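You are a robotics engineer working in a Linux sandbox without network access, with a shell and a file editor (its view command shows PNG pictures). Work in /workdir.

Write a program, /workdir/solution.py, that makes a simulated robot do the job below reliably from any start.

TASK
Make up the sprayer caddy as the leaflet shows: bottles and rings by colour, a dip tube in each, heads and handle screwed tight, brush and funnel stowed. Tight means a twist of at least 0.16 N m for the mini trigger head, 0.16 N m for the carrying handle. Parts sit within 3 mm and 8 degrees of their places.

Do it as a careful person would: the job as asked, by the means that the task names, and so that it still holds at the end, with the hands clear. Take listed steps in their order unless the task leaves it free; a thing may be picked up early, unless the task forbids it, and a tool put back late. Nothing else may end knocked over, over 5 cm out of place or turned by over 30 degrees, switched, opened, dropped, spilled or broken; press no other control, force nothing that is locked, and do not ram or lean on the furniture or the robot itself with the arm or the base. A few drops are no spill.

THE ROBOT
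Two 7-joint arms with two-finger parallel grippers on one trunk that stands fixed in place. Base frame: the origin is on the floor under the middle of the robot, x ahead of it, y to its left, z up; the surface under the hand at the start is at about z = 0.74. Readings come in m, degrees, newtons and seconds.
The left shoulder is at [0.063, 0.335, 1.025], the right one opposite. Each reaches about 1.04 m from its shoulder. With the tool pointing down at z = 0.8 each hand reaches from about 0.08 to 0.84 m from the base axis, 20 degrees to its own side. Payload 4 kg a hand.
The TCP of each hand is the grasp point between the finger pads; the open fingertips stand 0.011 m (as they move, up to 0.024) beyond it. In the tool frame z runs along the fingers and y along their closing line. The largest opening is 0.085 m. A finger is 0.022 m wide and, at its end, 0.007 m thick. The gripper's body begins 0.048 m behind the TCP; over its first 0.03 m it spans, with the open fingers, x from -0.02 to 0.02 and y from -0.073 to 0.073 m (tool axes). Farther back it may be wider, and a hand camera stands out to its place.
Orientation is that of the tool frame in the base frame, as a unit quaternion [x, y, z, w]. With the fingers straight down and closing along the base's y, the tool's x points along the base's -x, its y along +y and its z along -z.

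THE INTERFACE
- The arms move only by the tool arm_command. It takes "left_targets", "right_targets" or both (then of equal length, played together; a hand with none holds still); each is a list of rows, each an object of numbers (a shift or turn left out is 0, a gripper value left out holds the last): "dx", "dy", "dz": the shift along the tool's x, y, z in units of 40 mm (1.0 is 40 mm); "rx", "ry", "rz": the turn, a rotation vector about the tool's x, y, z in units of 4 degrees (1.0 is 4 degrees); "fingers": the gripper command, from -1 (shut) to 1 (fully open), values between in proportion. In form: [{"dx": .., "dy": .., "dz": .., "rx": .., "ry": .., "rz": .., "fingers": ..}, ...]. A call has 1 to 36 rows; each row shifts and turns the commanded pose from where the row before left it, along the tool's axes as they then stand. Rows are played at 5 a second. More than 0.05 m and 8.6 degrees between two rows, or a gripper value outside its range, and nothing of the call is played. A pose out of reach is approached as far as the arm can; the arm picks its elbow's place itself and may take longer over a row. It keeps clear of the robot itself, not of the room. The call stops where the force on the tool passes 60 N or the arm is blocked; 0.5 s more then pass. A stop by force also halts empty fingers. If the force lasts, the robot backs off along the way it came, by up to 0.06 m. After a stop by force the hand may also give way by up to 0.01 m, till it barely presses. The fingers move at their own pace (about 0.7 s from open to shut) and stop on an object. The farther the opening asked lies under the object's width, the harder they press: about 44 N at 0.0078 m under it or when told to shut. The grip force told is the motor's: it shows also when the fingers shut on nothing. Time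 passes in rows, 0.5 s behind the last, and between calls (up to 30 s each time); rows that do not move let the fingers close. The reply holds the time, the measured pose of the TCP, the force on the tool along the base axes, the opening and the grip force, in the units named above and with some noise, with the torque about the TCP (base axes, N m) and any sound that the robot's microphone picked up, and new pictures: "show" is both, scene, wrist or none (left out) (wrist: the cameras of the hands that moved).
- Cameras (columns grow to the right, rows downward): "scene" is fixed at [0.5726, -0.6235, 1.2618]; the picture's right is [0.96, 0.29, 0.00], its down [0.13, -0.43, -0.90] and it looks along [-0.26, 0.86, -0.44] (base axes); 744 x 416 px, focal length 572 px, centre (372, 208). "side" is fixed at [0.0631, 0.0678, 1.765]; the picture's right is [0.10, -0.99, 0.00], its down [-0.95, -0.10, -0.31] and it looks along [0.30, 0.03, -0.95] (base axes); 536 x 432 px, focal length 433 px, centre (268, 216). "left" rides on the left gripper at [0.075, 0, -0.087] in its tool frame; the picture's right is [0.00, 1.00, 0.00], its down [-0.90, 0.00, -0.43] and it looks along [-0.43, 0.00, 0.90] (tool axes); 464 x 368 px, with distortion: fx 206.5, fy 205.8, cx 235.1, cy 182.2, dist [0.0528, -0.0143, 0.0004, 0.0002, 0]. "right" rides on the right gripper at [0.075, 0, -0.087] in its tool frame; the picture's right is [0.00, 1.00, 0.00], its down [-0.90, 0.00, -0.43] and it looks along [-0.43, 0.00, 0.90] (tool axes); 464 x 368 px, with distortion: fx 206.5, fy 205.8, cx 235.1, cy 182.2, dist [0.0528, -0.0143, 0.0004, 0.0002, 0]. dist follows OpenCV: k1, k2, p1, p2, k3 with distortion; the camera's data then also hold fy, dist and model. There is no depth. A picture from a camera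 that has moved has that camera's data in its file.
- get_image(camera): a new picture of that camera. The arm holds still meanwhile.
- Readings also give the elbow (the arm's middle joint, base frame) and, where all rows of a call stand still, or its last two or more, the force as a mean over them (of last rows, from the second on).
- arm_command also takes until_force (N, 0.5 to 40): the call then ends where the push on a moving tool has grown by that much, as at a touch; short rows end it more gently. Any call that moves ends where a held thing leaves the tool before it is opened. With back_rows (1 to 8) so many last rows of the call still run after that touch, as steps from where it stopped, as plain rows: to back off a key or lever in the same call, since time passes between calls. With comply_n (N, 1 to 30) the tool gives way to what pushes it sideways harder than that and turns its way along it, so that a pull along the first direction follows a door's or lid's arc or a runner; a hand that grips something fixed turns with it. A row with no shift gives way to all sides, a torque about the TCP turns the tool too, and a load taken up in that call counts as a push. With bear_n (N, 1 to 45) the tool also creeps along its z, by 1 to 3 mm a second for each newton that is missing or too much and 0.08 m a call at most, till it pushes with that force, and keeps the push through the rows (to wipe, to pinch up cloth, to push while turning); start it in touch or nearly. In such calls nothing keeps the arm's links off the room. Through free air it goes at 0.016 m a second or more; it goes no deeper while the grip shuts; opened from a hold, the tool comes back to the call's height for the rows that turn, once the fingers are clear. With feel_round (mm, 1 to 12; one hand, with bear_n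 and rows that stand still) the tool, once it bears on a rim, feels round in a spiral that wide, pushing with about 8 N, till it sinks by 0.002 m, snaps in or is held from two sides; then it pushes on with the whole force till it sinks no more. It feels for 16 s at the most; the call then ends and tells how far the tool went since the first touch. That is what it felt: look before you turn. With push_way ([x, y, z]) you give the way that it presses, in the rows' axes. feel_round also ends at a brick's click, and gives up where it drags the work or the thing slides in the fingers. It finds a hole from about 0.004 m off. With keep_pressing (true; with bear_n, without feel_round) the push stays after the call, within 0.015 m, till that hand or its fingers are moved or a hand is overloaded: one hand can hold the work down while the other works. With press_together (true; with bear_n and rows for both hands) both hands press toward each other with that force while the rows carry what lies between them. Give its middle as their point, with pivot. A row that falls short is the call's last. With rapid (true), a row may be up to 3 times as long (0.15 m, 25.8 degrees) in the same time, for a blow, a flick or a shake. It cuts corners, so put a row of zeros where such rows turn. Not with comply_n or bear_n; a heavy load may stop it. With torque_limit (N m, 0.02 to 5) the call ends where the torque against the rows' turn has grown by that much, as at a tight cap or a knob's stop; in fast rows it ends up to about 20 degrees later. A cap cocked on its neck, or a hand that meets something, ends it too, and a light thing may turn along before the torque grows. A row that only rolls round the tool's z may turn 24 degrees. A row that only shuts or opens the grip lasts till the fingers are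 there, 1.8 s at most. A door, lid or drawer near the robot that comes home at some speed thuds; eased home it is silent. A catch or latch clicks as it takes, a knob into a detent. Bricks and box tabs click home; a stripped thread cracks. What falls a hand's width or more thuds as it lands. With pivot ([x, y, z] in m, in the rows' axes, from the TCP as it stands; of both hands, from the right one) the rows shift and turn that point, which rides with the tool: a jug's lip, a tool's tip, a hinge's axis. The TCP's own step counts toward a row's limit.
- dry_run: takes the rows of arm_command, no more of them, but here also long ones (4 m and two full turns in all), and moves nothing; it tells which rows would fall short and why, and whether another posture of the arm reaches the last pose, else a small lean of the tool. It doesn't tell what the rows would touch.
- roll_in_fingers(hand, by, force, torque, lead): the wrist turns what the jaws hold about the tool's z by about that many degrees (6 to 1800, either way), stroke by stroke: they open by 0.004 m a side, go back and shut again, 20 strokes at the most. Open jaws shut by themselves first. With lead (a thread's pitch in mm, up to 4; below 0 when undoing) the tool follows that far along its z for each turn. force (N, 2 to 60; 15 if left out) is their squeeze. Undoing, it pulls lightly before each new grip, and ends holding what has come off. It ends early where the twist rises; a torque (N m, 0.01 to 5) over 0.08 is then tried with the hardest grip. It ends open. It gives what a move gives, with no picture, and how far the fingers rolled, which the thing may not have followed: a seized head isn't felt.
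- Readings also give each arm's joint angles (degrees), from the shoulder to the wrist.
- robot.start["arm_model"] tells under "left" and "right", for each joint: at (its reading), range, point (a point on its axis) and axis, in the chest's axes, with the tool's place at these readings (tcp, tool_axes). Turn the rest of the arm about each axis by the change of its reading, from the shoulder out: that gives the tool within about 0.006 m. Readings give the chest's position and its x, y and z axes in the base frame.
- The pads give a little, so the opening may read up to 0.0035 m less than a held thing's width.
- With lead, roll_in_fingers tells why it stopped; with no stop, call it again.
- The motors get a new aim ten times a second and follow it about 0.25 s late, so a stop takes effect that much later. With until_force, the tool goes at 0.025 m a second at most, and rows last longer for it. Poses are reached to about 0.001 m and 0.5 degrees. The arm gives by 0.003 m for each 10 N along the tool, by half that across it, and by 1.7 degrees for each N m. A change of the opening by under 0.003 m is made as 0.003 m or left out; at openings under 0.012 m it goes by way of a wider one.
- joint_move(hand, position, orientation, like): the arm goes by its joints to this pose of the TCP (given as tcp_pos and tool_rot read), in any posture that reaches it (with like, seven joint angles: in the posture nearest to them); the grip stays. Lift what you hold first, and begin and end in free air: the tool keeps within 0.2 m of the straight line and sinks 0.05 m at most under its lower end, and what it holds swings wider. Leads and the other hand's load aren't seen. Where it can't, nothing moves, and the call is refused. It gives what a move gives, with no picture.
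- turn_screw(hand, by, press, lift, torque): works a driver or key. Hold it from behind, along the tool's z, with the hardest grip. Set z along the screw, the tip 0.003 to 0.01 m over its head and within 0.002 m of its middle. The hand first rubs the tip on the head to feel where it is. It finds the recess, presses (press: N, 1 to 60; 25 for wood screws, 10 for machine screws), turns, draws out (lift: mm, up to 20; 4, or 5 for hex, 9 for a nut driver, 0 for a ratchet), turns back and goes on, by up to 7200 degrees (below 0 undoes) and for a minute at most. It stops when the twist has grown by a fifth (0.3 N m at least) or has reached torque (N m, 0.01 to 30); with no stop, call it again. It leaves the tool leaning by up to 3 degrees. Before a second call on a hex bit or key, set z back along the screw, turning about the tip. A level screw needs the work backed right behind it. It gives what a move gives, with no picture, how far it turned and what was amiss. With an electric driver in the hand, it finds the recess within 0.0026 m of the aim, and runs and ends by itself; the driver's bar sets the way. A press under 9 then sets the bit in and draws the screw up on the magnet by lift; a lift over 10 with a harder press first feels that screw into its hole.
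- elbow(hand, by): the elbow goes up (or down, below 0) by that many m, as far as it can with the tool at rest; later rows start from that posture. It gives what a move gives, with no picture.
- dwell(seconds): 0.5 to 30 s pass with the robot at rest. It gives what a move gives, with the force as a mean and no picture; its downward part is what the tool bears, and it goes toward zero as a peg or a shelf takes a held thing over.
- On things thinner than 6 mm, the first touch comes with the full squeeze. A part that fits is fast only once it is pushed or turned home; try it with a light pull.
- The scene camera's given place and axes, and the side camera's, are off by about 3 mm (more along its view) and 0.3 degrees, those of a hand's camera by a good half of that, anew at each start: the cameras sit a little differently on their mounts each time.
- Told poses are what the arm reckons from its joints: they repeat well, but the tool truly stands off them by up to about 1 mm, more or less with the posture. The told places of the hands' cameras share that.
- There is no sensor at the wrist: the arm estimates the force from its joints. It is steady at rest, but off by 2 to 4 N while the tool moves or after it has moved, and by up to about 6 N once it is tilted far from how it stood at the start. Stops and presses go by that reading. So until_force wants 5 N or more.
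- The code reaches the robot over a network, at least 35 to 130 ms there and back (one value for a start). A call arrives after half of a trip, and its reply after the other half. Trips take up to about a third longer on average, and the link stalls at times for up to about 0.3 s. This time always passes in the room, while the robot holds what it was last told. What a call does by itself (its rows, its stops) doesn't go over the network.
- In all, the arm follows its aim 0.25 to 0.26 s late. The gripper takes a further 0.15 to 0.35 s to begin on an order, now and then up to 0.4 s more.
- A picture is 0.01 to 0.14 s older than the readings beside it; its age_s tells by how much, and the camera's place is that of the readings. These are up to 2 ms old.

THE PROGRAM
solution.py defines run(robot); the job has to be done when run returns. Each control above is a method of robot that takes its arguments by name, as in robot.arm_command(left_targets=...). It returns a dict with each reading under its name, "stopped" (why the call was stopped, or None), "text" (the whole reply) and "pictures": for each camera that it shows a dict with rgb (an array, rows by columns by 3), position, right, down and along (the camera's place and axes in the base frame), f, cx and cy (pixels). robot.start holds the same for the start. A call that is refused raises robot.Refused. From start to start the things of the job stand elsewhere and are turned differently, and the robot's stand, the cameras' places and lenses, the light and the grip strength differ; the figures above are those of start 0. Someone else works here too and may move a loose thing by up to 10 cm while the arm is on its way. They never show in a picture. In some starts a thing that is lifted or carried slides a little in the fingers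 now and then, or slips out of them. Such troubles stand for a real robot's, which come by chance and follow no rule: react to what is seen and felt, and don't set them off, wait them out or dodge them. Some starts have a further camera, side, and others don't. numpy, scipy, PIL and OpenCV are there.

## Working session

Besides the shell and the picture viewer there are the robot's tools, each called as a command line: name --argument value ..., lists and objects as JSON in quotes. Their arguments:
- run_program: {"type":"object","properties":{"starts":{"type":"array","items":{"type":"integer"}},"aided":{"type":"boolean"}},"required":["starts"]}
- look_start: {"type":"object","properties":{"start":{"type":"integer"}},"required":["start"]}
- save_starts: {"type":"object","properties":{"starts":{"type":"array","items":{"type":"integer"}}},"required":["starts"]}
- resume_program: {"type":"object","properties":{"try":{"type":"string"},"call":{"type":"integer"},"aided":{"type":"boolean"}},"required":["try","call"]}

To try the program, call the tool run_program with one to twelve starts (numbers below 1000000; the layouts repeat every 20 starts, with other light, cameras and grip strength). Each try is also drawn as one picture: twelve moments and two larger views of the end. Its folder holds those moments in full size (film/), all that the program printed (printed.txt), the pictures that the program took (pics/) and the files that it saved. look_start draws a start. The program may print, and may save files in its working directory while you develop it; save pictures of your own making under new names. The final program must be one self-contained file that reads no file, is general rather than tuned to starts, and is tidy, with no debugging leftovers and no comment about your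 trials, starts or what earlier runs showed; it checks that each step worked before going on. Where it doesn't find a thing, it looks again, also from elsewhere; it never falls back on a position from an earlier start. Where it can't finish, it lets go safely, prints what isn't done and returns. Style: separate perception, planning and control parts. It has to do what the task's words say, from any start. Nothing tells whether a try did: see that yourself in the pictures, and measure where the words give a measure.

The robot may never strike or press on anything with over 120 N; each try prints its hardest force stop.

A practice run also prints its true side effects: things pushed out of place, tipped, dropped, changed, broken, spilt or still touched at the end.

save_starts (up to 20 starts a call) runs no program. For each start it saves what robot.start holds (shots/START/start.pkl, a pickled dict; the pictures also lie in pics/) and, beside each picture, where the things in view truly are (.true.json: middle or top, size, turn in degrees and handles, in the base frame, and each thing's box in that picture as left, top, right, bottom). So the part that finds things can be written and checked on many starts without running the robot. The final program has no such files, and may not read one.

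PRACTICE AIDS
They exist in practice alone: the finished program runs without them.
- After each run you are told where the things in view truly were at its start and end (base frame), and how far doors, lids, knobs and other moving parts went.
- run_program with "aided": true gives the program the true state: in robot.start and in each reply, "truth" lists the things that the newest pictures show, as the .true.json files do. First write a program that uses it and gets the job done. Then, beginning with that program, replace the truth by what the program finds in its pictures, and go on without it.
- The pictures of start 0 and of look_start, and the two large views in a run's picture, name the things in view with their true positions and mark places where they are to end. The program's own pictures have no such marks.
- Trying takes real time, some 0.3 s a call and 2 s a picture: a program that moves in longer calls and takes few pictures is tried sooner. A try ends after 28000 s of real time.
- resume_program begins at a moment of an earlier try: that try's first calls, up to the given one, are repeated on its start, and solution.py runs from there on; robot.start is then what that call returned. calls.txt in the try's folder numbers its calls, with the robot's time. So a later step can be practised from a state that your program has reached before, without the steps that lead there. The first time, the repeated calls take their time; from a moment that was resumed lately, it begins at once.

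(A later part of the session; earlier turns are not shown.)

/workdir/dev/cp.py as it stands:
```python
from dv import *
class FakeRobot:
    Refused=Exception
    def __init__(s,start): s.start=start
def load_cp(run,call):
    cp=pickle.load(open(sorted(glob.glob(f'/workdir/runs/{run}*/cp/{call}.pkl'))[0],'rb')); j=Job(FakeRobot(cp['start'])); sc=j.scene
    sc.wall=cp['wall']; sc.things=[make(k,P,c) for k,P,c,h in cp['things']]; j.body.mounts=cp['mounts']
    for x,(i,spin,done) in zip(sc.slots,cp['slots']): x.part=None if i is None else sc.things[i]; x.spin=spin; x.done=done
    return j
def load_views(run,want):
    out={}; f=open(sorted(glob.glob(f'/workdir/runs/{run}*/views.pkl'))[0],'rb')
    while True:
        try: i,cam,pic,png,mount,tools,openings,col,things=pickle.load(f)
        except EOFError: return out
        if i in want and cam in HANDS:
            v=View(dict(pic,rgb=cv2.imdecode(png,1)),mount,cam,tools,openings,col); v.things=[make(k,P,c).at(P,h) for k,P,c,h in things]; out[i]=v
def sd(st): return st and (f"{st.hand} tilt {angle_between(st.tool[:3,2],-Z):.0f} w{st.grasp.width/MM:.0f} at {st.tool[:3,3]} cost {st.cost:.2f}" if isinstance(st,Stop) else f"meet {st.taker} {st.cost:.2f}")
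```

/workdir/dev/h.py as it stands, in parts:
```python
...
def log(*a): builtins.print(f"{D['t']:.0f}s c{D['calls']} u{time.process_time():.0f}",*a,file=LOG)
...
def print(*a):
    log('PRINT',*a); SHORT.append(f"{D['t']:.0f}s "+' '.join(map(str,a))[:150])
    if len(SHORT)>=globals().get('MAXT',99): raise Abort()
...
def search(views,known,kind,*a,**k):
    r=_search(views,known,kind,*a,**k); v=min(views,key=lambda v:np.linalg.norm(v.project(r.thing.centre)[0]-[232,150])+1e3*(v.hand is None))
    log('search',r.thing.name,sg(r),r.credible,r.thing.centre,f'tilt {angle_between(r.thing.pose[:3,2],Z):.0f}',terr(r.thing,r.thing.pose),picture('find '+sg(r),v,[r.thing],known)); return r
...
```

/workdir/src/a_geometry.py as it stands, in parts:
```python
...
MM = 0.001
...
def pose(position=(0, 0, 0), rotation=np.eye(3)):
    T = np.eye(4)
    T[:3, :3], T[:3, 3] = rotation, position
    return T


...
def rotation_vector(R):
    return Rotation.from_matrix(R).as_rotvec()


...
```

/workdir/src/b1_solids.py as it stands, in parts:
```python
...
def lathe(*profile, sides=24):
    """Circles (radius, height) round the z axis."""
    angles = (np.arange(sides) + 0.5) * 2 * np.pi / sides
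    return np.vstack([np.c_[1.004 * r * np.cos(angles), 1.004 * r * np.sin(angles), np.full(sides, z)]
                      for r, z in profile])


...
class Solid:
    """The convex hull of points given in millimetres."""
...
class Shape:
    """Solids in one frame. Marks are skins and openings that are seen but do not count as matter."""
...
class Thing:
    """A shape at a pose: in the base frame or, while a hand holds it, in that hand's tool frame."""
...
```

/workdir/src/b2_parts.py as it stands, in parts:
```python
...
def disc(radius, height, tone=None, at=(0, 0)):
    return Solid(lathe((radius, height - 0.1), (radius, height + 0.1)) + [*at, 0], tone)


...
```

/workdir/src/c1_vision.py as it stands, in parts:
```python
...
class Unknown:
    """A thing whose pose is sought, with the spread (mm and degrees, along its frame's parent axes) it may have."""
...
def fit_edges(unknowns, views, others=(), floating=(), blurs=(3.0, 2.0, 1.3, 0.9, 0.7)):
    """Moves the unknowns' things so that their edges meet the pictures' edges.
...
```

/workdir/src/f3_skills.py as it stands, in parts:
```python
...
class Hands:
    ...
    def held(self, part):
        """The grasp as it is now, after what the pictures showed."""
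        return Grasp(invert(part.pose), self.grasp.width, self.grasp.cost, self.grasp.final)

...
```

View /workdir/v/m.png

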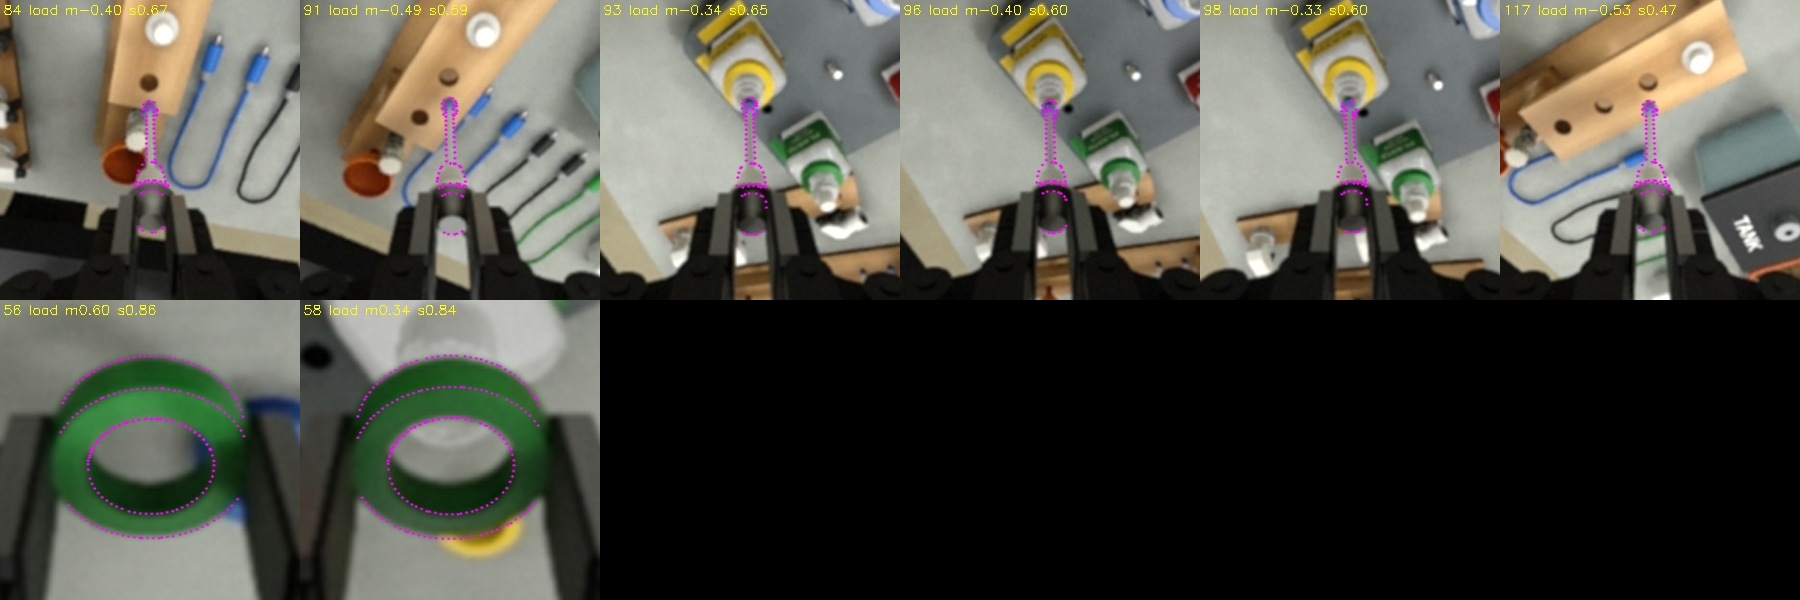

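```bash
cd /workdir && grep -E " load red bottle" runs/023_start0/log.txt | cut -c1-170; grep -v '    \. ' runs/023_start3/log.txt | grep -E "PRINT|TAKE|FIT|DONE| in:|HUNT|SETDOWN|HANDOVER| load|inspect" | grep -A60 "DONE ring at the blue" | cut -c1-170 | awk 'NR<8 || NR>28'; grep -il "slid\|slip" runs/*/printed.txt runs/*/*.txt 2>/dev/null | head; ls runs/023_start3
```

```text
192s c120 u33  load red bottle m0.10 s0.69 d[-0.8 -0.2 -0.1] r[-0.2 -0.   0.1] [-1.  -0.2 70.3] truth-est [0.6 0.5 0.4] tilt 0 v27 ov35
204s c128 u34  load red bottle m0.10 s0.68 d[ 0.1 -0.5  1.3] r[ 0.   0.7 -0. ] [-0.1 -0.5 71.7] truth-est [ 0.7  1.1 -0.8] tilt 2 v29 ov37
598s c407 u41 DONE ring at the blue pocket
598s c407 u43 TAKE tube right tilt 12 w12 at [ 0.4891 -0.1208  0.8638] cost 0.32 open 0.026 rise 0.096 0.0015
624s c421 u44  load tube m-0.40 s0.54 d[-1.6  1.1  1.6] r[-1.4  8.7 -4.6] [ 22.3   1.1 113. ] truth-est [7.1 5.1 1.8] tilt 0 v68 ov86
624s c421 u44 FIT tube at the green pocket right tilt 21 w12 at [0.4623 0.1143 0.8762] cost 0.19 open 0.026 rise 0.091
632s c428 u44  load tube m-0.38 s0.65 d[-1.5  0.5  0. ] r[-0.3 -0.1  0.2] [ 22.4   0.5 111.4] truth-est [-0.2  0.6 -0.1] tilt 9 v70 ov88
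635s c431 u44  load tube m-0.28 s0.63 d[-1.3  0.8  0. ] r[-0.4 -0.   0.3] [ 22.6   0.8 111.4] truth-est [-0.4  0.1  0.1] tilt 0 v71 ov90
644s c433 u44  in: tube calls 2 d[-0.1 -0.   0.5] r[-0.1  0.   0. ] seat [0.4772 0.0995 0.7626]
779s c515 u52  in: tube calls 2 d[0.9 0.7 0.3] r[-0.1 -0.1  0.3] seat [0.5764 0.2012 0.7626]
784s c519 u52  inspect tube at the blue pocket m-0.31 s0.65 d[0.8 0.4 1.1] r[-0.2  0.1  0. ] truth-est [ 1.6 -1.1  0.4] tilt 0 v91 ov115
784s c519 u52 DONE tube at the blue pocket
784s c519 u53 TAKE head right tilt 8 w27 at [0.3481 0.0306 0.7727] cost 0.25 open 0.041 rise 0.016 0.0015
813s c533 u54  load head m0.25 s0.53 d[-3.   2.5 -1.1] r[ -0.2 -13.1  -2. ] [-0.5  2.5 15.8]  v94 ov118
813s c533 u54 HANDOVER head left [ 0.5213 -0.0215  1.0146] 0.23
846s c549 u54  load head m-0.34 s0.76 d[-0.5  0.8 -0.2] r[-0.1  0.2 -0.5] [-0.5  0.8 53.2]  v97 ov120
846s c549 u54 FIT head at the green pocket left tilt 0 w18 at [0.4749 0.1023 0.8952] cost 0.00 open 0.032 rise 0.025
854s c556 u55  load head m-0.32 s0.78 d[0.9 0.5 0.3] r[ 0.2  1.  -0.2] [ 0.9  0.5 53.6]  v99 ov122
871s c567 u55  in: head calls 11 d[-1.   0.6  1. ] r[ 0.2 -0.  -0.2] seat [0.4768 0.1018 0.842 ]
1032s c683 u59  inspect head at the green pocket m-0.60 s0.28 d[ 1.2 -0.9  4.3] r[-0.3  0.5  3.3]  v100 ov124
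1032s c683 u59 DONE head at the green pocket
1032s c683 u59 TAKE head right tilt 0 w18 at [ 0.5209 -0.0261  0.8044] cost 0.04 open 0.032 rise 0.020 0.0015
1047s c688 u59 PRINT Not where it was: board, head, head, head.
1058s c698 u60 HUNT board None True
1124s c756 u71 HUNT head None False
1161s c784 u75 HUNT head None False
1200s c812 u79 HUNT head None False
1200s c812 u80 TAKE head right tilt 9 w27 at [ 0.628  -0.0674  0.7748] cost 0.54 open 0.041 rise 0.016 0.0015
1216s c818 u80 PRINT Trouble: the right hand was held up on its way.
1219s c820 u81 TAKE head right tilt 9 w27 at [ 0.628  -0.0674  0.7748] cost 0.51 open 0.041 rise 0.016 0.0015
1230s c828 u82 PRINT Trouble: the right hand was held up on its way.
1232s c830 u82 TAKE head right tilt 9 w27 at [ 0.628  -0.0674  0.7748] cost 0.50 open 0.041 rise 0.016 0.0015
1242s c837 u83 PRINT Trouble: the right hand was held up on its way.
1244s c839 u84 TAKE head right tilt 9 w27 at [ 0.628  -0.0674  0.7748] cost 0.50 open 0.041 rise 0.016 0.0015
1257s c847 u84 PRINT Trouble: the right hand was held up on its way.
1259s c849 u85 TAKE head right tilt 9 w27 at [ 0.628  -0.0674  0.7748] cost 0.50 open 0.041 rise 0.016 0.0015
1271s c856 u85 PRINT Trouble: the right hand was held up on its way.
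calls.txt
cp
film
film.png
log.txt
ov
pics
printed.txt
solution.py
views.pkl
```

```bash
cd /workdir && awk '/DONE head at the green/{f=1} f' runs/023_start3/log.txt | cut -c1-210 | grep -v "gt_i\|get_i" | awk 'NR<16' ; echo ...; awk '/DONE head at the green/{f=1} f' runs/023_start3/log.txt | grep -E "search|HUNT" | cut -c1-150; grep -B8 -m1 "held up" runs/023_start3/log.txt | cut -c1-330; grep -E "search (head|board)" runs/023_start3/log.txt | head -5 | cut -c1-150
```

```text
1032s c683 u59 DONE head at the green pocket
1032s c683 u59 CHECKPOINT 683
1032s c683 u59 TAKE head right tilt 0 w18 at [ 0.5209 -0.0261  0.8044] cost 0.04 open 0.032 rise 0.020 0.0015
1040s c684 u59    . joint l 0  [0.5595 0.3446 1.4201] F [0.4, 3.1, 3.6] Mz -0.27 w 0.0325 0.1 q [-11   0  -8  56  -2  74   3]
1041s c685 u59    . arm_c r 1  [ 0.5603 -0.345   1.4198] F [2.0, 0.0, 2.7] Mz -0.23 w 0.0325 0.1 q [ 4  0  7 57 -3 73  3]
1046s c686 u59    . arm_c r 14  [ 0.5224 -0.1022  0.8932] F [0.0, -1.5, 2.7] Mz -0.11 w 0.0325 0.1 q [22 36 -8 85  6 59 59]
1046s c686 u59     . off [ 1.9 -1.1 -0.3]
1047s c687 u59    . arm_c r 2  [ 0.5223 -0.1022  0.8932] F [-0.1, -1.3, 2.3] Mz -0.1 w 0.0325 0.1 q [22 36 -8 85  6 59 59]
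1047s c688 u59  recheck rack True m0.04 s0.67 d[-1.2 -6.   0. ] r[-0.  -0.  -3.9]  v101 
1047s c688 u59  recheck board False m-1.00 s0.19 d[0. 0. 0.] r[0. 0. 0.]  v101 ov125
1047s c688 u59  recheck head False m-0.61 s0.25 d[0. 0. 0.] r[0. 0. 0.]  v101 ov126
1047s c688 u59  recheck head False m-0.70 s0.24 d[0. 0. 0.] r[0. 0. 0.]  v101 ov127
1047s c688 u59  recheck head False m-0.53 s0.29 d[0. 0. 0.] r[0. 0. 0.] truth-est [  2.5 -44.   -1.2] tilt 98 v101 ov128
1047s c688 u59 PRINT Not where it was: board, head, head, head.
1049s c689 u59    . arm_c r 1  [ 0.5223 -0.1022  0.8932] F [-0.1, -1.5, 2.4] Mz -0.11 w 0.0852 0.0 q [22 36 -8 85  6 59 59]
...
1058s c698 u60 search board m0.50 s0.56 True [ 0.4805 -0.0718  0.7478] tilt 0  ov129
1058s c698 u60 HUNT board None True
1067s c708 u61 search head m0.05 s0.71 True [ 0.5116 -0.0806  0.7731] tilt 2  ov130
1067s c708 u62 search head m-0.16 s0.72 True [ 0.6534 -0.0666  0.7514] tilt 92 truth-est [-0.4  1.6  0.6] tilt 98 ov131
1067s c708 u64 search head m-0.03 s0.42 False [ 0.4871 -0.0326  0.7571] tilt 123  ov132
1079s c718 u65 search head m-0.02 s0.50 False [0.5995 0.0008 0.7808] tilt 20  ov133
1089s c728 u67 search head m0.04 s0.37 False [ 0.5731 -0.0216  0.7798] tilt 48  ov134
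1124s c756 u71 search head m-0.32 s0.38 False [0.7887 0.3793 0.7745] tilt 143  ov135
1124s c756 u71 HUNT head None False
1161s c784 u75 search head m-0.14 s0.18 False [ 0.231  -0.0671  0.7707] tilt 124  ov136
1161s c784 u75 HUNT head None False
1200s c812 u79 search head m-0.13 s0.17 False [ 0.23   -0.0739  0.7701] tilt 133  ov137
1200s c812 u79 HUNT head None False
1209s c814 u80    . arm_c r 6  [ 0.5678 -0.1181  0.8969] F [1.4, -0.9, 0.2] Mz -0.06 w 0.0411 0.1 q [ 21  42 -11  75  17  67  -5]
1211s c815 u80    . arm_c r 2  [ 0.5679 -0.1181  0.8968] F [1.5, -0.9, 0.1] Mz -0.06 w 0.0411 0.1 q [ 21  42 -11  75  17  67  -5]
1211s c816 u80  recheck rack True m0.14 s0.75 d[-0.4 -0.9  0. ] r[-0.  -0.   0.3]  v138 
1211s c816 u80  recheck head True m-0.38 s0.68 d[0. 0. 0.] r[0. 0. 0.]  v138 
1211s c816 u80  recheck head True m-0.08 s0.68 d[0. 0. 0.] r[0. 0. 0.] truth-est [-0.4  1.6 -0. ] tilt 98 v138 ov138
1212s c817 u80    . arm_c r 2  [ 0.6259 -0.0609  0.8959] F [0.2, -0.9, 0.7] Mz -0.02 w 0.0411 0.1 q [ 25  53 -10  52  17  78  -4]
1216s c818 u80    . arm_c r 8 {'until_force': 12.0} [ 0.6272 -0.062   0.831 ] F [0.2, -1.8, 2.3] Mz -0.2 w 0.0411 0.0 q [ 25  56 -10  58  17  69  -6] stopped in row 8 (right hand): the force on the tool changed by as much as was asked; the commanded pose now lies on the row's line, as far along as the tool go
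1216s c818 u80     . off [ 1.2 -1.  11.7]
1216s c818 u80 PRINT Trouble: the right hand was held up on its way.
45s c28 u7 search board m0.55 s0.67 True [ 0.4899 -0.026   0.7481] tilt 0  ov4
69s c40 u21 search head m0.44 s0.73 True [0.3681 0.0454 0.7527] tilt 96  ov15
69s c40 u23 search head m0.20 s0.67 True [ 0.5208 -0.0359  0.773 ] tilt 0  ov16
69s c40 u26 search head m0.22 s0.65 True [ 0.4588 -0.0359  0.7729] tilt 0  ov17
69s c40 u28 search head m-0.02 s0.69 True [ 0.6505 -0.021   0.7502] tilt 91 truth-est [-0.5  1.   1.8] tilt 98 ov18
```

View /workdir/runs/023_start3/film.png

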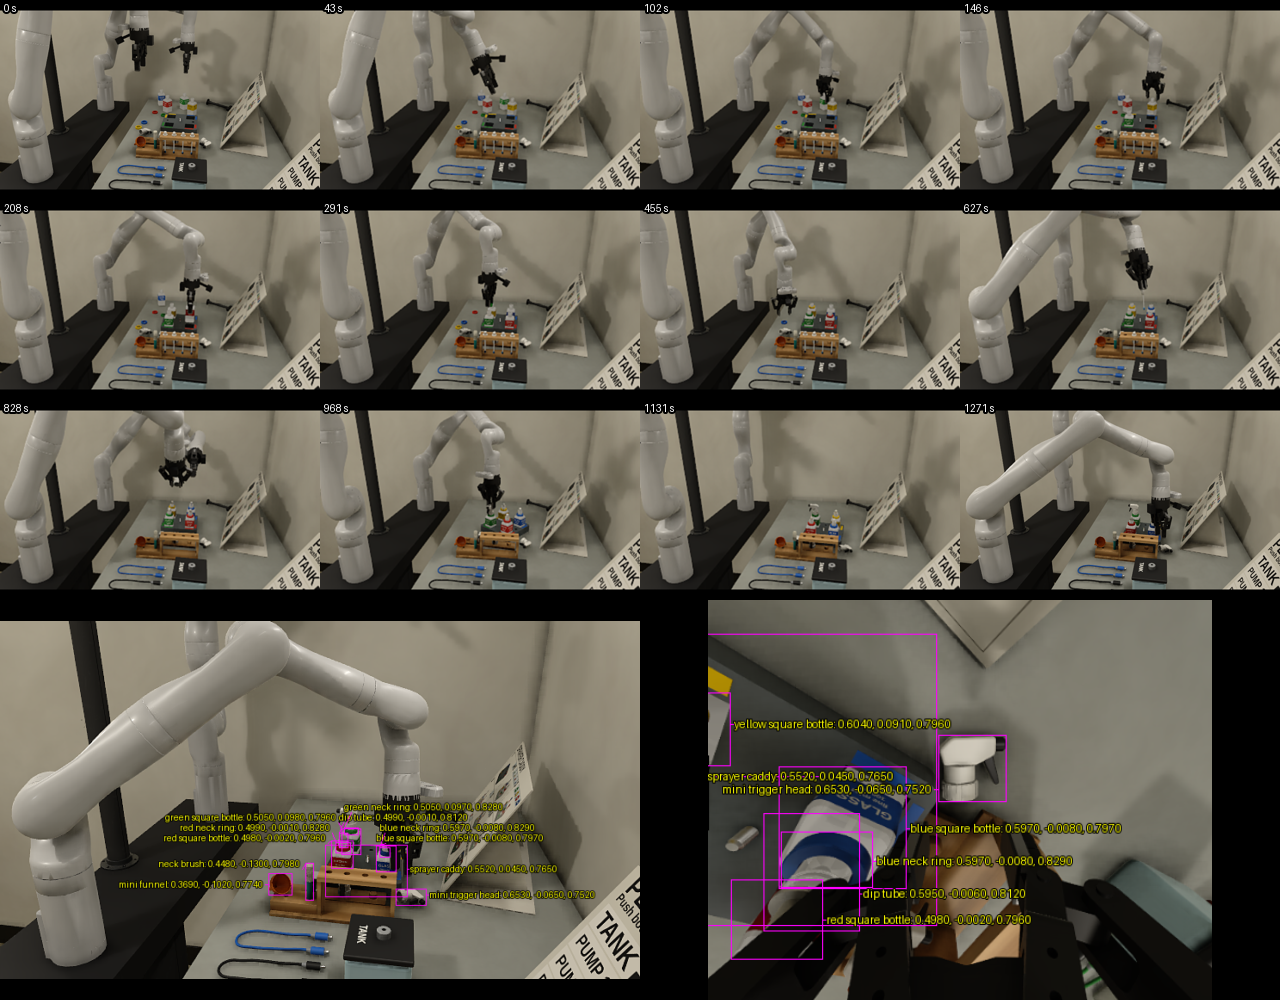

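```bash
cd /workdir && for s in 6 0; do echo start $s; awk '/ in: head/{f=1} f' runs/023_start$s/log.txt | grep -E "bear_n" | head -22 | sed -E 's/u[0-9]+ +\. arm_c//; s/: the commanded.*//; s/q \[.*\]//' | cut -c1-190; awk '/ in: head/{f=1} f' runs/023_start$s/log.txt | grep wind | head -22 | awk '{printf "%s/%s ", $5,$7}'; echo; done
```

```text
start 6
903s c641  l 8 {'bear_n': 12, 'torque_limit': 0.35} [0.4261 0.05   0.8943] F [-1.6, 1.1, 12.4] Mz -0.09 w 0.0182 21.8 
915s c642  l 36 {'bear_n': 12, 'torque_limit': 0.35} [0.4241 0.0498 0.8921] F [0.4, 0.0, 11.7] Mz 0.05 w 0.0182 21.3 
917s c643  l 9 {'bear_n': 12, 'torque_limit': 0.35} [0.4245 0.0503 0.8915] F [-1.1, 2.1, 13.0] Mz 0.02 w 0.0182 21.4 
933s c648  l 25 {'bear_n': 12, 'torque_limit': 0.35} [0.4254 0.049  0.8893] F [-0.2, -0.1, 11.9] Mz 0.01 w 0.0182 20.9 
949s c653  l 23 {'bear_n': 12, 'torque_limit': 0.35} [0.4255 0.0489 0.8874] F [-0.9, 0.3, 10.6] Mz -0.07 w 0.0182 20.3 
950s c654  l 7 {'bear_n': 15, 'torque_limit': 0.35} [0.4252 0.0486 0.8871] F [-0.9, 1.5, 16.2] Mz -0.05 w 0.0182 20.1 
963s c659  l 7 {'bear_n': 15, 'torque_limit': 0.35} [0.4255 0.0488 0.8869] F [-2.6, 2.8, 15.4] Mz -0.19 w 0.0182 21.5 
964s c660  l 7 {'bear_n': 15, 'torque_limit': 0.35} [0.4252 0.0493 0.8868] F [-0.1, -0.4, 1.3] Mz -0.25 w 0.0182 21.7  stopped in row 4 (left hand): the torque grew by the amount asked; the 
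965s c661  l 7 {'bear_n': 15, 'torque_limit': 0.35} [0.4251 0.049  0.8868] F [-0.3, 0.5, 1.5] Mz 0.05 w 0.0182 21.7  stopped in row 2 (left hand): the torque grew by the amount asked; the co
966s c662  l 7 {'bear_n': 15, 'torque_limit': 0.35} [0.4257 0.0497 0.8866] F [0.5, 0.9, 0.9] Mz -0.06 w 0.0182 21.5  stopped in row 3 (left hand): the torque grew by the amount asked; the co
967s c663  l 7 {'bear_n': 15, 'torque_limit': 0.35} [0.4254 0.0495 0.8863] F [0.3, 0.2, -0.7] Mz 0.02 w 0.0185 21.4  stopped in row 3 (left hand): the torque grew by the amount asked; the co
968s c664  l 7 {'bear_n': 15, 'torque_limit': 0.35} [0.4253 0.0496 0.8862] F [-0.5, -0.1, 0.0] Mz 0.18 w 0.0185 21.8  stopped in row 2 (left hand): the torque grew by the amount asked; the c
969s c665  l 7 {'bear_n': 15, 'torque_limit': 0.35} [0.4259 0.0492 0.886 ] F [0.1, 1.0, 1.7] Mz -0.07 w 0.0185 21.5  stopped in row 3 (left hand): the torque grew by the amount asked; the co
970s c666  l 7 {'bear_n': 15, 'torque_limit': 0.35} [0.4261 0.0489 0.8859] F [0.4, 0.0, 1.1] Mz 0.08 w 0.0185 21.6  stopped in row 2 (left hand): the torque grew by the amount asked; the com
971s c667  l 7 {'bear_n': 15, 'torque_limit': 0.35} [0.4263 0.049  0.8858] F [-0.2, 0.8, 1.7] Mz 0.18 w 0.0185 21.6  stopped in row 3 (left hand): the torque grew by the amount asked; the co
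972s c668  l 7 {'bear_n': 15, 'torque_limit': 0.35} [0.4264 0.0488 0.8858] F [-0.8, 1.6, 2.0] Mz 0.1 w 0.0185 22.0  stopped in row 2 (left hand): the torque grew by the amount asked; the com
973s c669  l 7 {'bear_n': 15, 'torque_limit': 0.35} [0.4265 0.0485 0.8858] F [-1.1, 0.9, 1.3] Mz 0.11 w 0.0185 21.9  stopped in row 2 (left hand): the torque grew by the amount asked; the co
974s c670  l 7 {'bear_n': 15, 'torque_limit': 0.35} [0.4266 0.0486 0.8858] F [-1.5, 0.9, 0.8] Mz 0.06 w 0.0185 22.1  stopped in row 2 (left hand): the torque grew by the amount asked; the co
975s c671  l 7 {'bear_n': 15, 'torque_limit': 0.35} [0.4269 0.0483 0.8858] F [0.1, 0.6, 1.7] Mz -0.25 w 0.0185 21.7  stopped in row 3 (left hand): the torque grew by the amount asked; the co
976s c672  l 7 {'bear_n': 15, 'torque_limit': 0.35} [0.4273 0.048  0.8858] F [-0.5, 1.3, 1.4] Mz 0.06 w 0.0185 21.9  stopped in row 2 (left hand): the torque grew by the amount asked; the co
977s c673  l 7 {'bear_n': 15, 'torque_limit': 0.35} [0.4274 0.0478 0.8858] F [-0.2, 1.0, 0.6] Mz 0.18 w 0.0185 21.9  stopped in row 2 (left hand): the torque grew by the amount asked; the co
978s c674  l 7 {'bear_n': 15, 'torque_limit': 0.35} [0.4273 0.0479 0.8859] F [-0.1, 2.5, 0.9] Mz 0.24 w 0.0185 21.8  stopped in row 2 (left hand): the torque grew by the amount asked; the co
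39.7/-0.09 250.2/0.05 50.0/0.02 170.0/0.01 149.9/-0.07 20.0/-0.05 19.8/-0.19 11.5/-0.25 2.1/0.05 3.7/-0.06 2.4/0.02 0.7/0.18 2.0/-0.07 1.2/0.08 1.9/0.18 0.6/0.1 1.0/0.11 0.9/0.06 2.1/-0.25 0.7/0.06 1.0/0.18 0.7/0.24 
start 0
730s c471  r 8 {'bear_n': 12, 'torque_limit': 0.35} [0.382  0.1436 0.8985] F [0.3, -1.0, 11.9] Mz 0.17 w 0.018 37.5 
738s c472  r 36 {'bear_n': 12, 'torque_limit': 0.35} [0.3826 0.1415 0.8957] F [-0.9, -1.8, 13.3] Mz 0.15 w 0.018 37.0 
740s c473  r 5 {'bear_n': 12, 'torque_limit': 0.35} [0.3823 0.1413 0.8956] F [0.5, -0.6, 13.4] Mz 0.15 w 0.018 36.9 
755s c478  r 26 {'bear_n': 12, 'torque_limit': 0.35} [0.3827 0.142  0.8937] F [0.1, -2.6, 10.9] Mz 0.18 w 0.018 30.8 
772s c483  r 25 {'bear_n': 12, 'torque_limit': 0.35} [0.3826 0.1419 0.8912] F [-0.2, -3.0, 10.8] Mz 0.07 w 0.018 30.1 
784s c488  r 7 {'bear_n': 15, 'torque_limit': 0.35} [0.3829 0.1424 0.89  ] F [-2.3, -1.9, 17.5] Mz 0.17 w 0.018 30.7 
786s c489  r 7 {'bear_n': 15, 'torque_limit': 0.35} [0.3831 0.1421 0.8899] F [-0.3, -3.9, 13.8] Mz 0.21 w 0.018 30.3 
788s c490  r 7 {'bear_n': 15, 'torque_limit': 0.35} [0.3837 0.1418 0.8902] F [0.6, 1.0, 1.1] Mz 0.1 w 0.018 30.8  stopped in row 5 (right hand): the torque grew by the amount asked; the comm
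789s c491  r 7 {'bear_n': 15, 'torque_limit': 0.35} [0.3835 0.1417 0.8901] F [0.0, 0.1, 0.8] Mz -0.06 w 0.018 31.1  stopped in row 2 (right hand): the torque grew by the amount asked; the co
790s c492  r 7 {'bear_n': 15, 'torque_limit': 0.35} [0.3836 0.1413 0.8901] F [-0.3, 0.7, 0.7] Mz 0.09 w 0.018 30.6  stopped in row 3 (right hand): the torque grew by the amount asked; the co
791s c493  r 7 {'bear_n': 15, 'torque_limit': 0.35} [0.3838 0.1412 0.89  ] F [-0.7, -0.1, 1.2] Mz 0.03 w 0.0185 30.8  stopped in row 2 (right hand): the torque grew by the amount asked; the 
792s c494  r 7 {'bear_n': 15, 'torque_limit': 0.35} [0.3837 0.1409 0.8899] F [0.0, -0.4, -1.3] Mz 0.03 w 0.0185 30.3  stopped in row 3 (right hand): the torque grew by the amount asked; the 
793s c495  r 7 {'bear_n': 15, 'torque_limit': 0.35} [0.3835 0.1412 0.8899] F [-1.1, 0.0, -0.1] Mz 0.11 w 0.0185 30.7  stopped in row 2 (right hand): the torque grew by the amount asked; the 
794s c496  r 7 {'bear_n': 15, 'torque_limit': 0.35} [0.3833 0.1416 0.8898] F [-0.6, -0.1, -0.3] Mz -0.01 w 0.0185 31.2  stopped in row 2 (right hand): the torque grew by the amount asked; th
795s c497  r 7 {'bear_n': 15, 'torque_limit': 0.35} [0.3833 0.1416 0.8898] F [1.1, 0.5, 1.3] Mz 0.06 w 0.0185 31.1  stopped in row 3 (right hand): the torque grew by the amount asked; the co
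796s c498  r 7 {'bear_n': 15, 'torque_limit': 0.35} [0.383  0.142  0.8897] F [0.9, 1.4, 1.0] Mz 0.15 w 0.0185 31.1  stopped in row 2 (right hand): the torque grew by the amount asked; the co
797s c499  r 7 {'bear_n': 15, 'torque_limit': 0.35} [0.3831 0.1425 0.8896] F [0.0, 0.6, -0.2] Mz 0.28 w 0.0185 30.8  stopped in row 2 (right hand): the torque grew by the amount asked; the c
798s c500  r 7 {'bear_n': 15, 'torque_limit': 0.35} [0.3836 0.1428 0.8896] F [-1.1, 0.8, 1.7] Mz 0.21 w 0.0185 30.9  stopped in row 3 (right hand): the torque grew by the amount asked; the c
800s c501  r 7 {'bear_n': 15, 'torque_limit': 0.35} [0.3836 0.1435 0.8896] F [-0.7, 0.3, 0.8] Mz -0.08 w 0.0185 30.7  stopped in row 3 (right hand): the torque grew by the amount asked; the 
800s c502  r 7 {'bear_n': 15, 'torque_limit': 0.35} [0.3836 0.1445 0.8898] F [-0.2, 1.6, 1.3] Mz 0.08 w 0.0185 30.8  stopped in row 2 (right hand): the torque grew by the amount asked; the c
802s c503  r 7 {'bear_n': 15, 'torque_limit': 0.35} [0.3841 0.144  0.8898] F [1.1, 0.2, -0.9] Mz 0.04 w 0.0185 30.9  stopped in row 3 (right hand): the torque grew by the amount asked; the c
803s c504  r 7 {'bear_n': 15, 'torque_limit': 0.35} [0.3843 0.1443 0.8898] F [-0.2, 2.2, -1.5] Mz 0.12 w 0.0185 30.5  stopped in row 2 (right hand): the torque grew by the amount asked; the 
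39.9/0.17 249.8/0.15 20.1/0.15 180.3/0.18 170.0/0.07 20.1/0.17 19.9/0.21 14.0/0.1 2.2/-0.06 3.1/0.09 1.7/0.03 2.9/0.03 1.3/0.11 1.5/-0.01 2.2/0.06 0.8/0.15 1.8/0.28 2.1/0.21 2.1/-0.08 2.3/0.08 2.3/0.04 1.5/0.12 
```

```bash
cd /workdir && for r in 023_start0 023_start2 023_start3 023_start4 023_start6; do echo $r $(grep " tight " runs/$r/log.txt | cut -c1-90) ; awk '/ in: head/{f=1; print} f&&/torque grew/{s=1} f&&/ wind /{t+=$5; if(s){print "first stop at",t; exit}}' runs/$r/log.txt | cut -c1-150; done; grep -E " in: head" runs/023*/log.txt | cut -c1-150; awk '/FIT head/{f=1} f' runs/023_start3/log.txt | grep -E "until_force|aim|load" | head -16 | sed -E 's/u[0-9]+ +\. arm_c//; s/: the commanded.*//; s/q \[.*\]//' | cut -c1-170
```

```text
023_start0
728s c470 u53  in: head calls 2 d[-0.3  0.8  1.3] r[ 0.1  0.2 -0.1] seat [0.3817 0.1419 0.842 ]
first stop at 714.1
023_start2 957s c623 u55 tight head from 75 turned 780 spin 15 1149s c732 u61 tight head from 30 turned 732 spin 18
865s c576 u54  in: head calls 2 d[0.2 0.3 0.9] r[-0.1  0.2  0. ] seat [0.5258 0.0839 0.842 ]
first stop at 734.8
023_start3 1027s c679 u58 tight head from 15 turned 831 spin -96
871s c567 u55  in: head calls 11 d[-1.   0.6  1. ] r[ 0.2 -0.  -0.2] seat [0.4768 0.1018 0.842 ]
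first stop at 715.3
023_start4 773s c478 u55 tight head from -150 turned 732 spin -162 980s c606 u61 tight head from -160 turned 822 spin 98 1244s c771 u67 tight head from -45 turned 868 spin 168
703s c450 u54  in: head calls 2 d[0.1 0.4 1.3] r[ 0.2 -0.  -0.1] seat [0.6047 0.2235 0.842 ]
first stop at 714.7
023_start6 981s c676 u63 tight head from 0 turned 740 spin -19
901s c640 u61  in: head calls 5 d[0.2 0.3 1. ] r[ 0.   0.1 -0.2] seat [0.4241 0.0499 0.842 ]
first stop at 711.1
runs/023_start0/log.txt:728s c470 u53  in: head calls 2 d[-0.3  0.8  1.3] r[ 0.1  0.2 -0.1] seat [0.3817 0.1419 0.842 ]
runs/023_start2/log.txt:865s c576 u54  in: head calls 2 d[0.2 0.3 0.9] r[-0.1  0.2  0. ] seat [0.5258 0.0839 0.842 ]
runs/023_start2/log.txt:1073s c702 u60  in: head calls 5 d[0.1 0.7 0.8] r[ 0.3 -0.1 -0. ] seat [0.5343 0.1884 0.842 ]
runs/023_start2/log.txt:1192s c760 u63  in: head calls 2 d[ 0.2 -0.3 -3.5] r[0.  0.1 0.1] seat [0.6171 0.0727 0.842 ]
runs/023_start3/log.txt:871s c567 u55  in: head calls 11 d[-1.   0.6  1. ] r[ 0.2 -0.  -0.2] seat [0.4768 0.1018 0.842 ]
runs/023_start4/log.txt:703s c450 u54  in: head calls 2 d[0.1 0.4 1.3] r[ 0.2 -0.  -0.1] seat [0.6047 0.2235 0.842 ]
runs/023_start4/log.txt:860s c530 u58  in: head calls 11 d[-0.3  0.6  1.3] r[ 0.1  0.  -0.2] seat [0.595  0.1227 0.842 ]
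runs/023_start4/log.txt:1104s c683 u64  in: head calls 23 d[-0.6  0.9  1.3] r[ 0.1 -0.   0.4] seat [0.7347 0.2119 0.842 ]
runs/023_start6/log.txt:901s c640 u61  in: head calls 5 d[0.2 0.3 1. ] r[ 0.   0.1 -0.2] seat [0.4241 0.0499 0.842 ]
850s c552 u54  aim [0.4768 0.102  0.842 ] d[0.8 0.  0. ] r[0. 0. 0.] ov121
853s c554  l 2 {'until_force': 12.0} [0.4758 0.1028 0.9217] F [-1.4, 0.4, 1.2] Mz 0.03 w 0.018 38.7 
854s c556 u55  load head m-0.32 s0.78 d[0.9 0.5 0.3] r[ 0.2  1.  -0.2] [ 0.9  0.5 53.6]  v99 ov122
854s c556 u55  aim [0.4768 0.1018 0.842 ] d[ 0.8 -0.   0. ] r[0. 0. 0.] ov123
855s c557  l 1 {'until_force': 12.0} [0.4758 0.1017 0.9174] F [-1.3, -0.4, 0.6] Mz 0.08 w 0.018 39.1 
859s c558  l 19 {'until_force': 7.0} [0.4767 0.1014 0.902 ] F [-1.6, 0.2, 1.9] Mz 0.26 w 0.018 38.4  stopped in row 15 (left hand): the force on the tool changed by as mu
860s c560  l 1 {'until_force': 12.0} [0.4765 0.1022 0.9032] F [-1.3, -0.4, 0.6] Mz 0.16 w 0.018 38.6 
862s c561  l 10 {'until_force': 7.0} [0.4761 0.1025 0.9014] F [-1.1, 0.5, 1.9] Mz 0.17 w 0.018 39.1  stopped in row 8 (left hand): the force on the tool changed by as muc
864s c563  l 1 {'until_force': 12.0} [0.4759 0.1009 0.9028] F [-1.9, 0.9, 2.5] Mz 0.04 w 0.018 39.1 
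866s c564  l 10 {'until_force': 7.0} [0.4767 0.1007 0.9019] F [-2.1, 1.1, 1.5] Mz 0.13 w 0.018 38.3  stopped in row 7 (left hand): the force on the tool changed by as muc
868s c566  l 1 {'until_force': 12.0} [0.475  0.1022 0.9041] F [-0.2, 0.4, 0.1] Mz 0.09 w 0.018 39.0 
871s c567  l 10 {'until_force': 7.0} [0.4752 0.1023 0.8967] F [-1.6, -1.0, 1.8] Mz 0.2 w 0.018 38.6  stopped in row 10 (left hand): the force on the tool changed by as mu
1032s c681  l 6 {'until_force': 12.0} [0.5257 0.0927 0.9278] F [-1.2, 0.4, 1.4] Mz -0.09 w 0.0325 0.0 
1216s c818  r 8 {'until_force': 12.0} [ 0.6272 -0.062   0.831 ] F [0.2, -1.8, 2.3] Mz -0.2 w 0.0411 0.0  stopped in row 8 (right hand): the force on the tool changed by a
1230s c828  r 8 {'until_force': 12.0} [ 0.6282 -0.0616  0.8299] F [1.7, -2.1, 3.2] Mz -0.21 w 0.0411 0.0  stopped in row 8 (right hand): the force on the tool changed by 
1242s c837  r 8 {'until_force': 12.0} [ 0.6271 -0.0614  0.8304] F [1.0, -1.8, 2.1] Mz -0.05 w 0.0411 0.0  stopped in row 8 (right hand): the force on the tool changed by 
```

```bash
cd /workdir/dev && cat > loads.py <<'EOF'
from cp import *
import re
def arr(s): return np.array([float(x) for x in s.split()])
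def grasps(run,kinds):
    """lists of (view, part at the taken pose, true centre in the tool frame or None, true tilt)"""
    rows=[]
    for l in open(f'/workdir/runs/{run}/log.txt'):
        if ' TAKE ' in l or 'HANDOVER' in l: rows.append([])
        m=re.search(r' load (.*?) m(\S+) s(\S+) d\[(.*?)\] r\[(.*?)\] \[(.*?)\] (?:truth-est \[(.*?)\] tilt (\d+))? v(\d+)',l)
        if m and m[1].split()[-1] in kinds: rows[-1].append(m)
    rows=[r for r in rows if r]; V=load_views(run,{int(m[9]) for r in rows for m in r}); out=[]
    for r in rows:
        g=[]; first=None
        for m in r:
            v=V[int(m[9])]; held=[t for t in v.things if t.hand][0]; first=first or held; v.others=[t for t in v.things if t is not held]
            Rr=Rotation.from_rotvec(np.radians(arr(m[5]))).as_matrix()@first.pose[:3,:3]
            tru=m[7] and arr(m[6])*MM+Rr@held.shape.centre+v.tools[v.hand][:3,:3].T@arr(m[7])*MM
            g.append((v,first,tru,m[8]))
        out.append(g)
    return out
EOF
cat > t17.py <<'EOF'
from loads import *
G=[g for s in (0,1,2,3,4,6) for g in grasps(f'023_start{s}',['ring'])]
def trial(R,c,b,h=9):
    out=[]
    for g in G:
        for v,t,tru,tilt in g[:2]:
            prof=[(R-c,0),(R,c),(R,h-c),(R-c,h)] if c else [(R,0),(R,h)]
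            sh=Shape([Solid(lathe(*prof,sides=32),t.colour)],[disc(b,0),disc(b,h)],3.5)
            th=Thing('ring',sh,t.pose.copy(),t.colour,t.hand); u=Unknown(th,(0.7,.4,.25),(.3,.8,.5)); fit_edges([u],[v],v.others,blurs=(2,1.3,.9,.7)); d0=(th.centre-t.centre)*1000
            th=Thing('ring',sh,t.pose.copy(),t.colour,t.hand); w=Unknown(th,(4,.5,4),(1,8,2)); fit_edges([w],[v],v.others)
            out.append([u.support,w.support,*d0,*(th.centre-t.centre)*1000,np.degrees(rotation_vector(th.pose[:3,:3]@t.pose[:3,:3].T))[1]])
    print(R,c,b,h,np.median(out,axis=0).round(2),'sd',np.std(out,axis=0)[[2,5,7,8]].round(2))
for R,c,b in [(16.5,0,10.5),(16.1,0,10.5),(16.1,0,10.2),(15.8,0,10.2),(16.5,0,10.2),(16.5,.7,10.2),(16.3,0,10.0),(16.0,0,10.0)]: trial(R,c,b)
EOF
python3 t17.py; grep -h "arm_c" ../runs/023_start[0-4]/log.txt | grep -E " w 0\.03[0-3][0-9]* [2-4][0-9]" | awk '{for(i=1;i<NF;i++) if($i=="w") print $(i+1)}' | sort | uniq -c
```

```text
16.5 0 10.5 9 [ 0.78  0.84 -0.34  0.13  0.26 -2.04  0.1   2.75 -2.03] sd [0.35 0.61 0.65 0.81]
16.1 0 10.5 9 [ 0.86  0.88 -0.13  0.1   0.03 -0.62  0.11  0.69 -1.69] sd [0.35 0.58 0.59 0.8 ]
16.1 0 10.2 9 [ 0.8   0.83 -0.06  0.09  0.   -0.56  0.1   0.69 -2.52] sd [0.36 0.63 0.66 0.83]
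15.8 0 10.2 9 [ 0.83  0.85  0.09  0.06 -0.22  0.58  0.08 -0.93 -2.27] sd [0.36 0.59 0.59 0.8 ]
16.5 0 10.2 9 [ 0.7   0.77 -0.3   0.11  0.23 -2.05  0.1   2.9  -2.72] sd [0.34 0.65 0.7  0.91]
16.5 0.7 10.2 9 [ 0.82  0.86 -0.15  0.05 -0.   -0.93  0.05  1.04 -3.2 ] sd [0.37 0.6  0.57 0.84]
16.3 0 10.0 9 [ 0.7   0.73 -0.16  0.11  0.13 -1.4   0.08  1.85 -3.04] sd [0.34 0.66 0.74 1.03]
16.0 0 10.0 9 [ 0.76  0.79  0.03  0.1  -0.09 -0.18  0.09  0.14 -2.95] sd [0.35 0.63 0.65 0.84]
    151 0.0319
    238 0.032
     56 0.0321
     35 0.0324
     45 0.0325
     20 0.0327
     64 0.0328
     33 0.0329
```

```bash
cd /workdir/dev && sed -i 's/^for R,c,b in .*/for a in [(16,0,10.5),(16,0,10.75),(16,0,11),(16,0,10.7,8.5),(16,0,10.7,9.5),(16.1,0,10.8,9.2)]: trial(*a)/' t17.py && python3 t17.py
```

```text
16 0 10.5 9 [ 0.87  0.88 -0.08  0.08 -0.04 -0.18  0.08  0.07 -1.48] sd [0.36 0.57 0.6  0.8 ]
16 0 10.75 9 [ 0.88  0.88 -0.16  0.09 -0.   -0.17  0.08  0.09 -0.52] sd [0.36 0.55 0.6  0.88]
16 0 11 9 [ 0.85  0.86 -0.2   0.07  0.03 -0.08  0.08  0.15  0.53] sd [0.36 0.53 0.59 0.87]
16 0 10.7 8.5 [ 0.87  0.88 -0.31  0.09  0.07  0.39  0.08 -0.82 -0.09] sd [0.36 0.54 0.58 0.84]
16 0 10.7 9.5 [ 0.86  0.87  0.03  0.08 -0.08 -0.64  0.08  1.06 -1.3 ] sd [0.36 0.59 0.65 0.88]
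16.1 0 10.8 9.2 [ 0.86  0.88 -0.15  0.08  0.03 -0.68  0.08  0.94 -0.68] sd [0.36 0.56 0.62 0.89]
```

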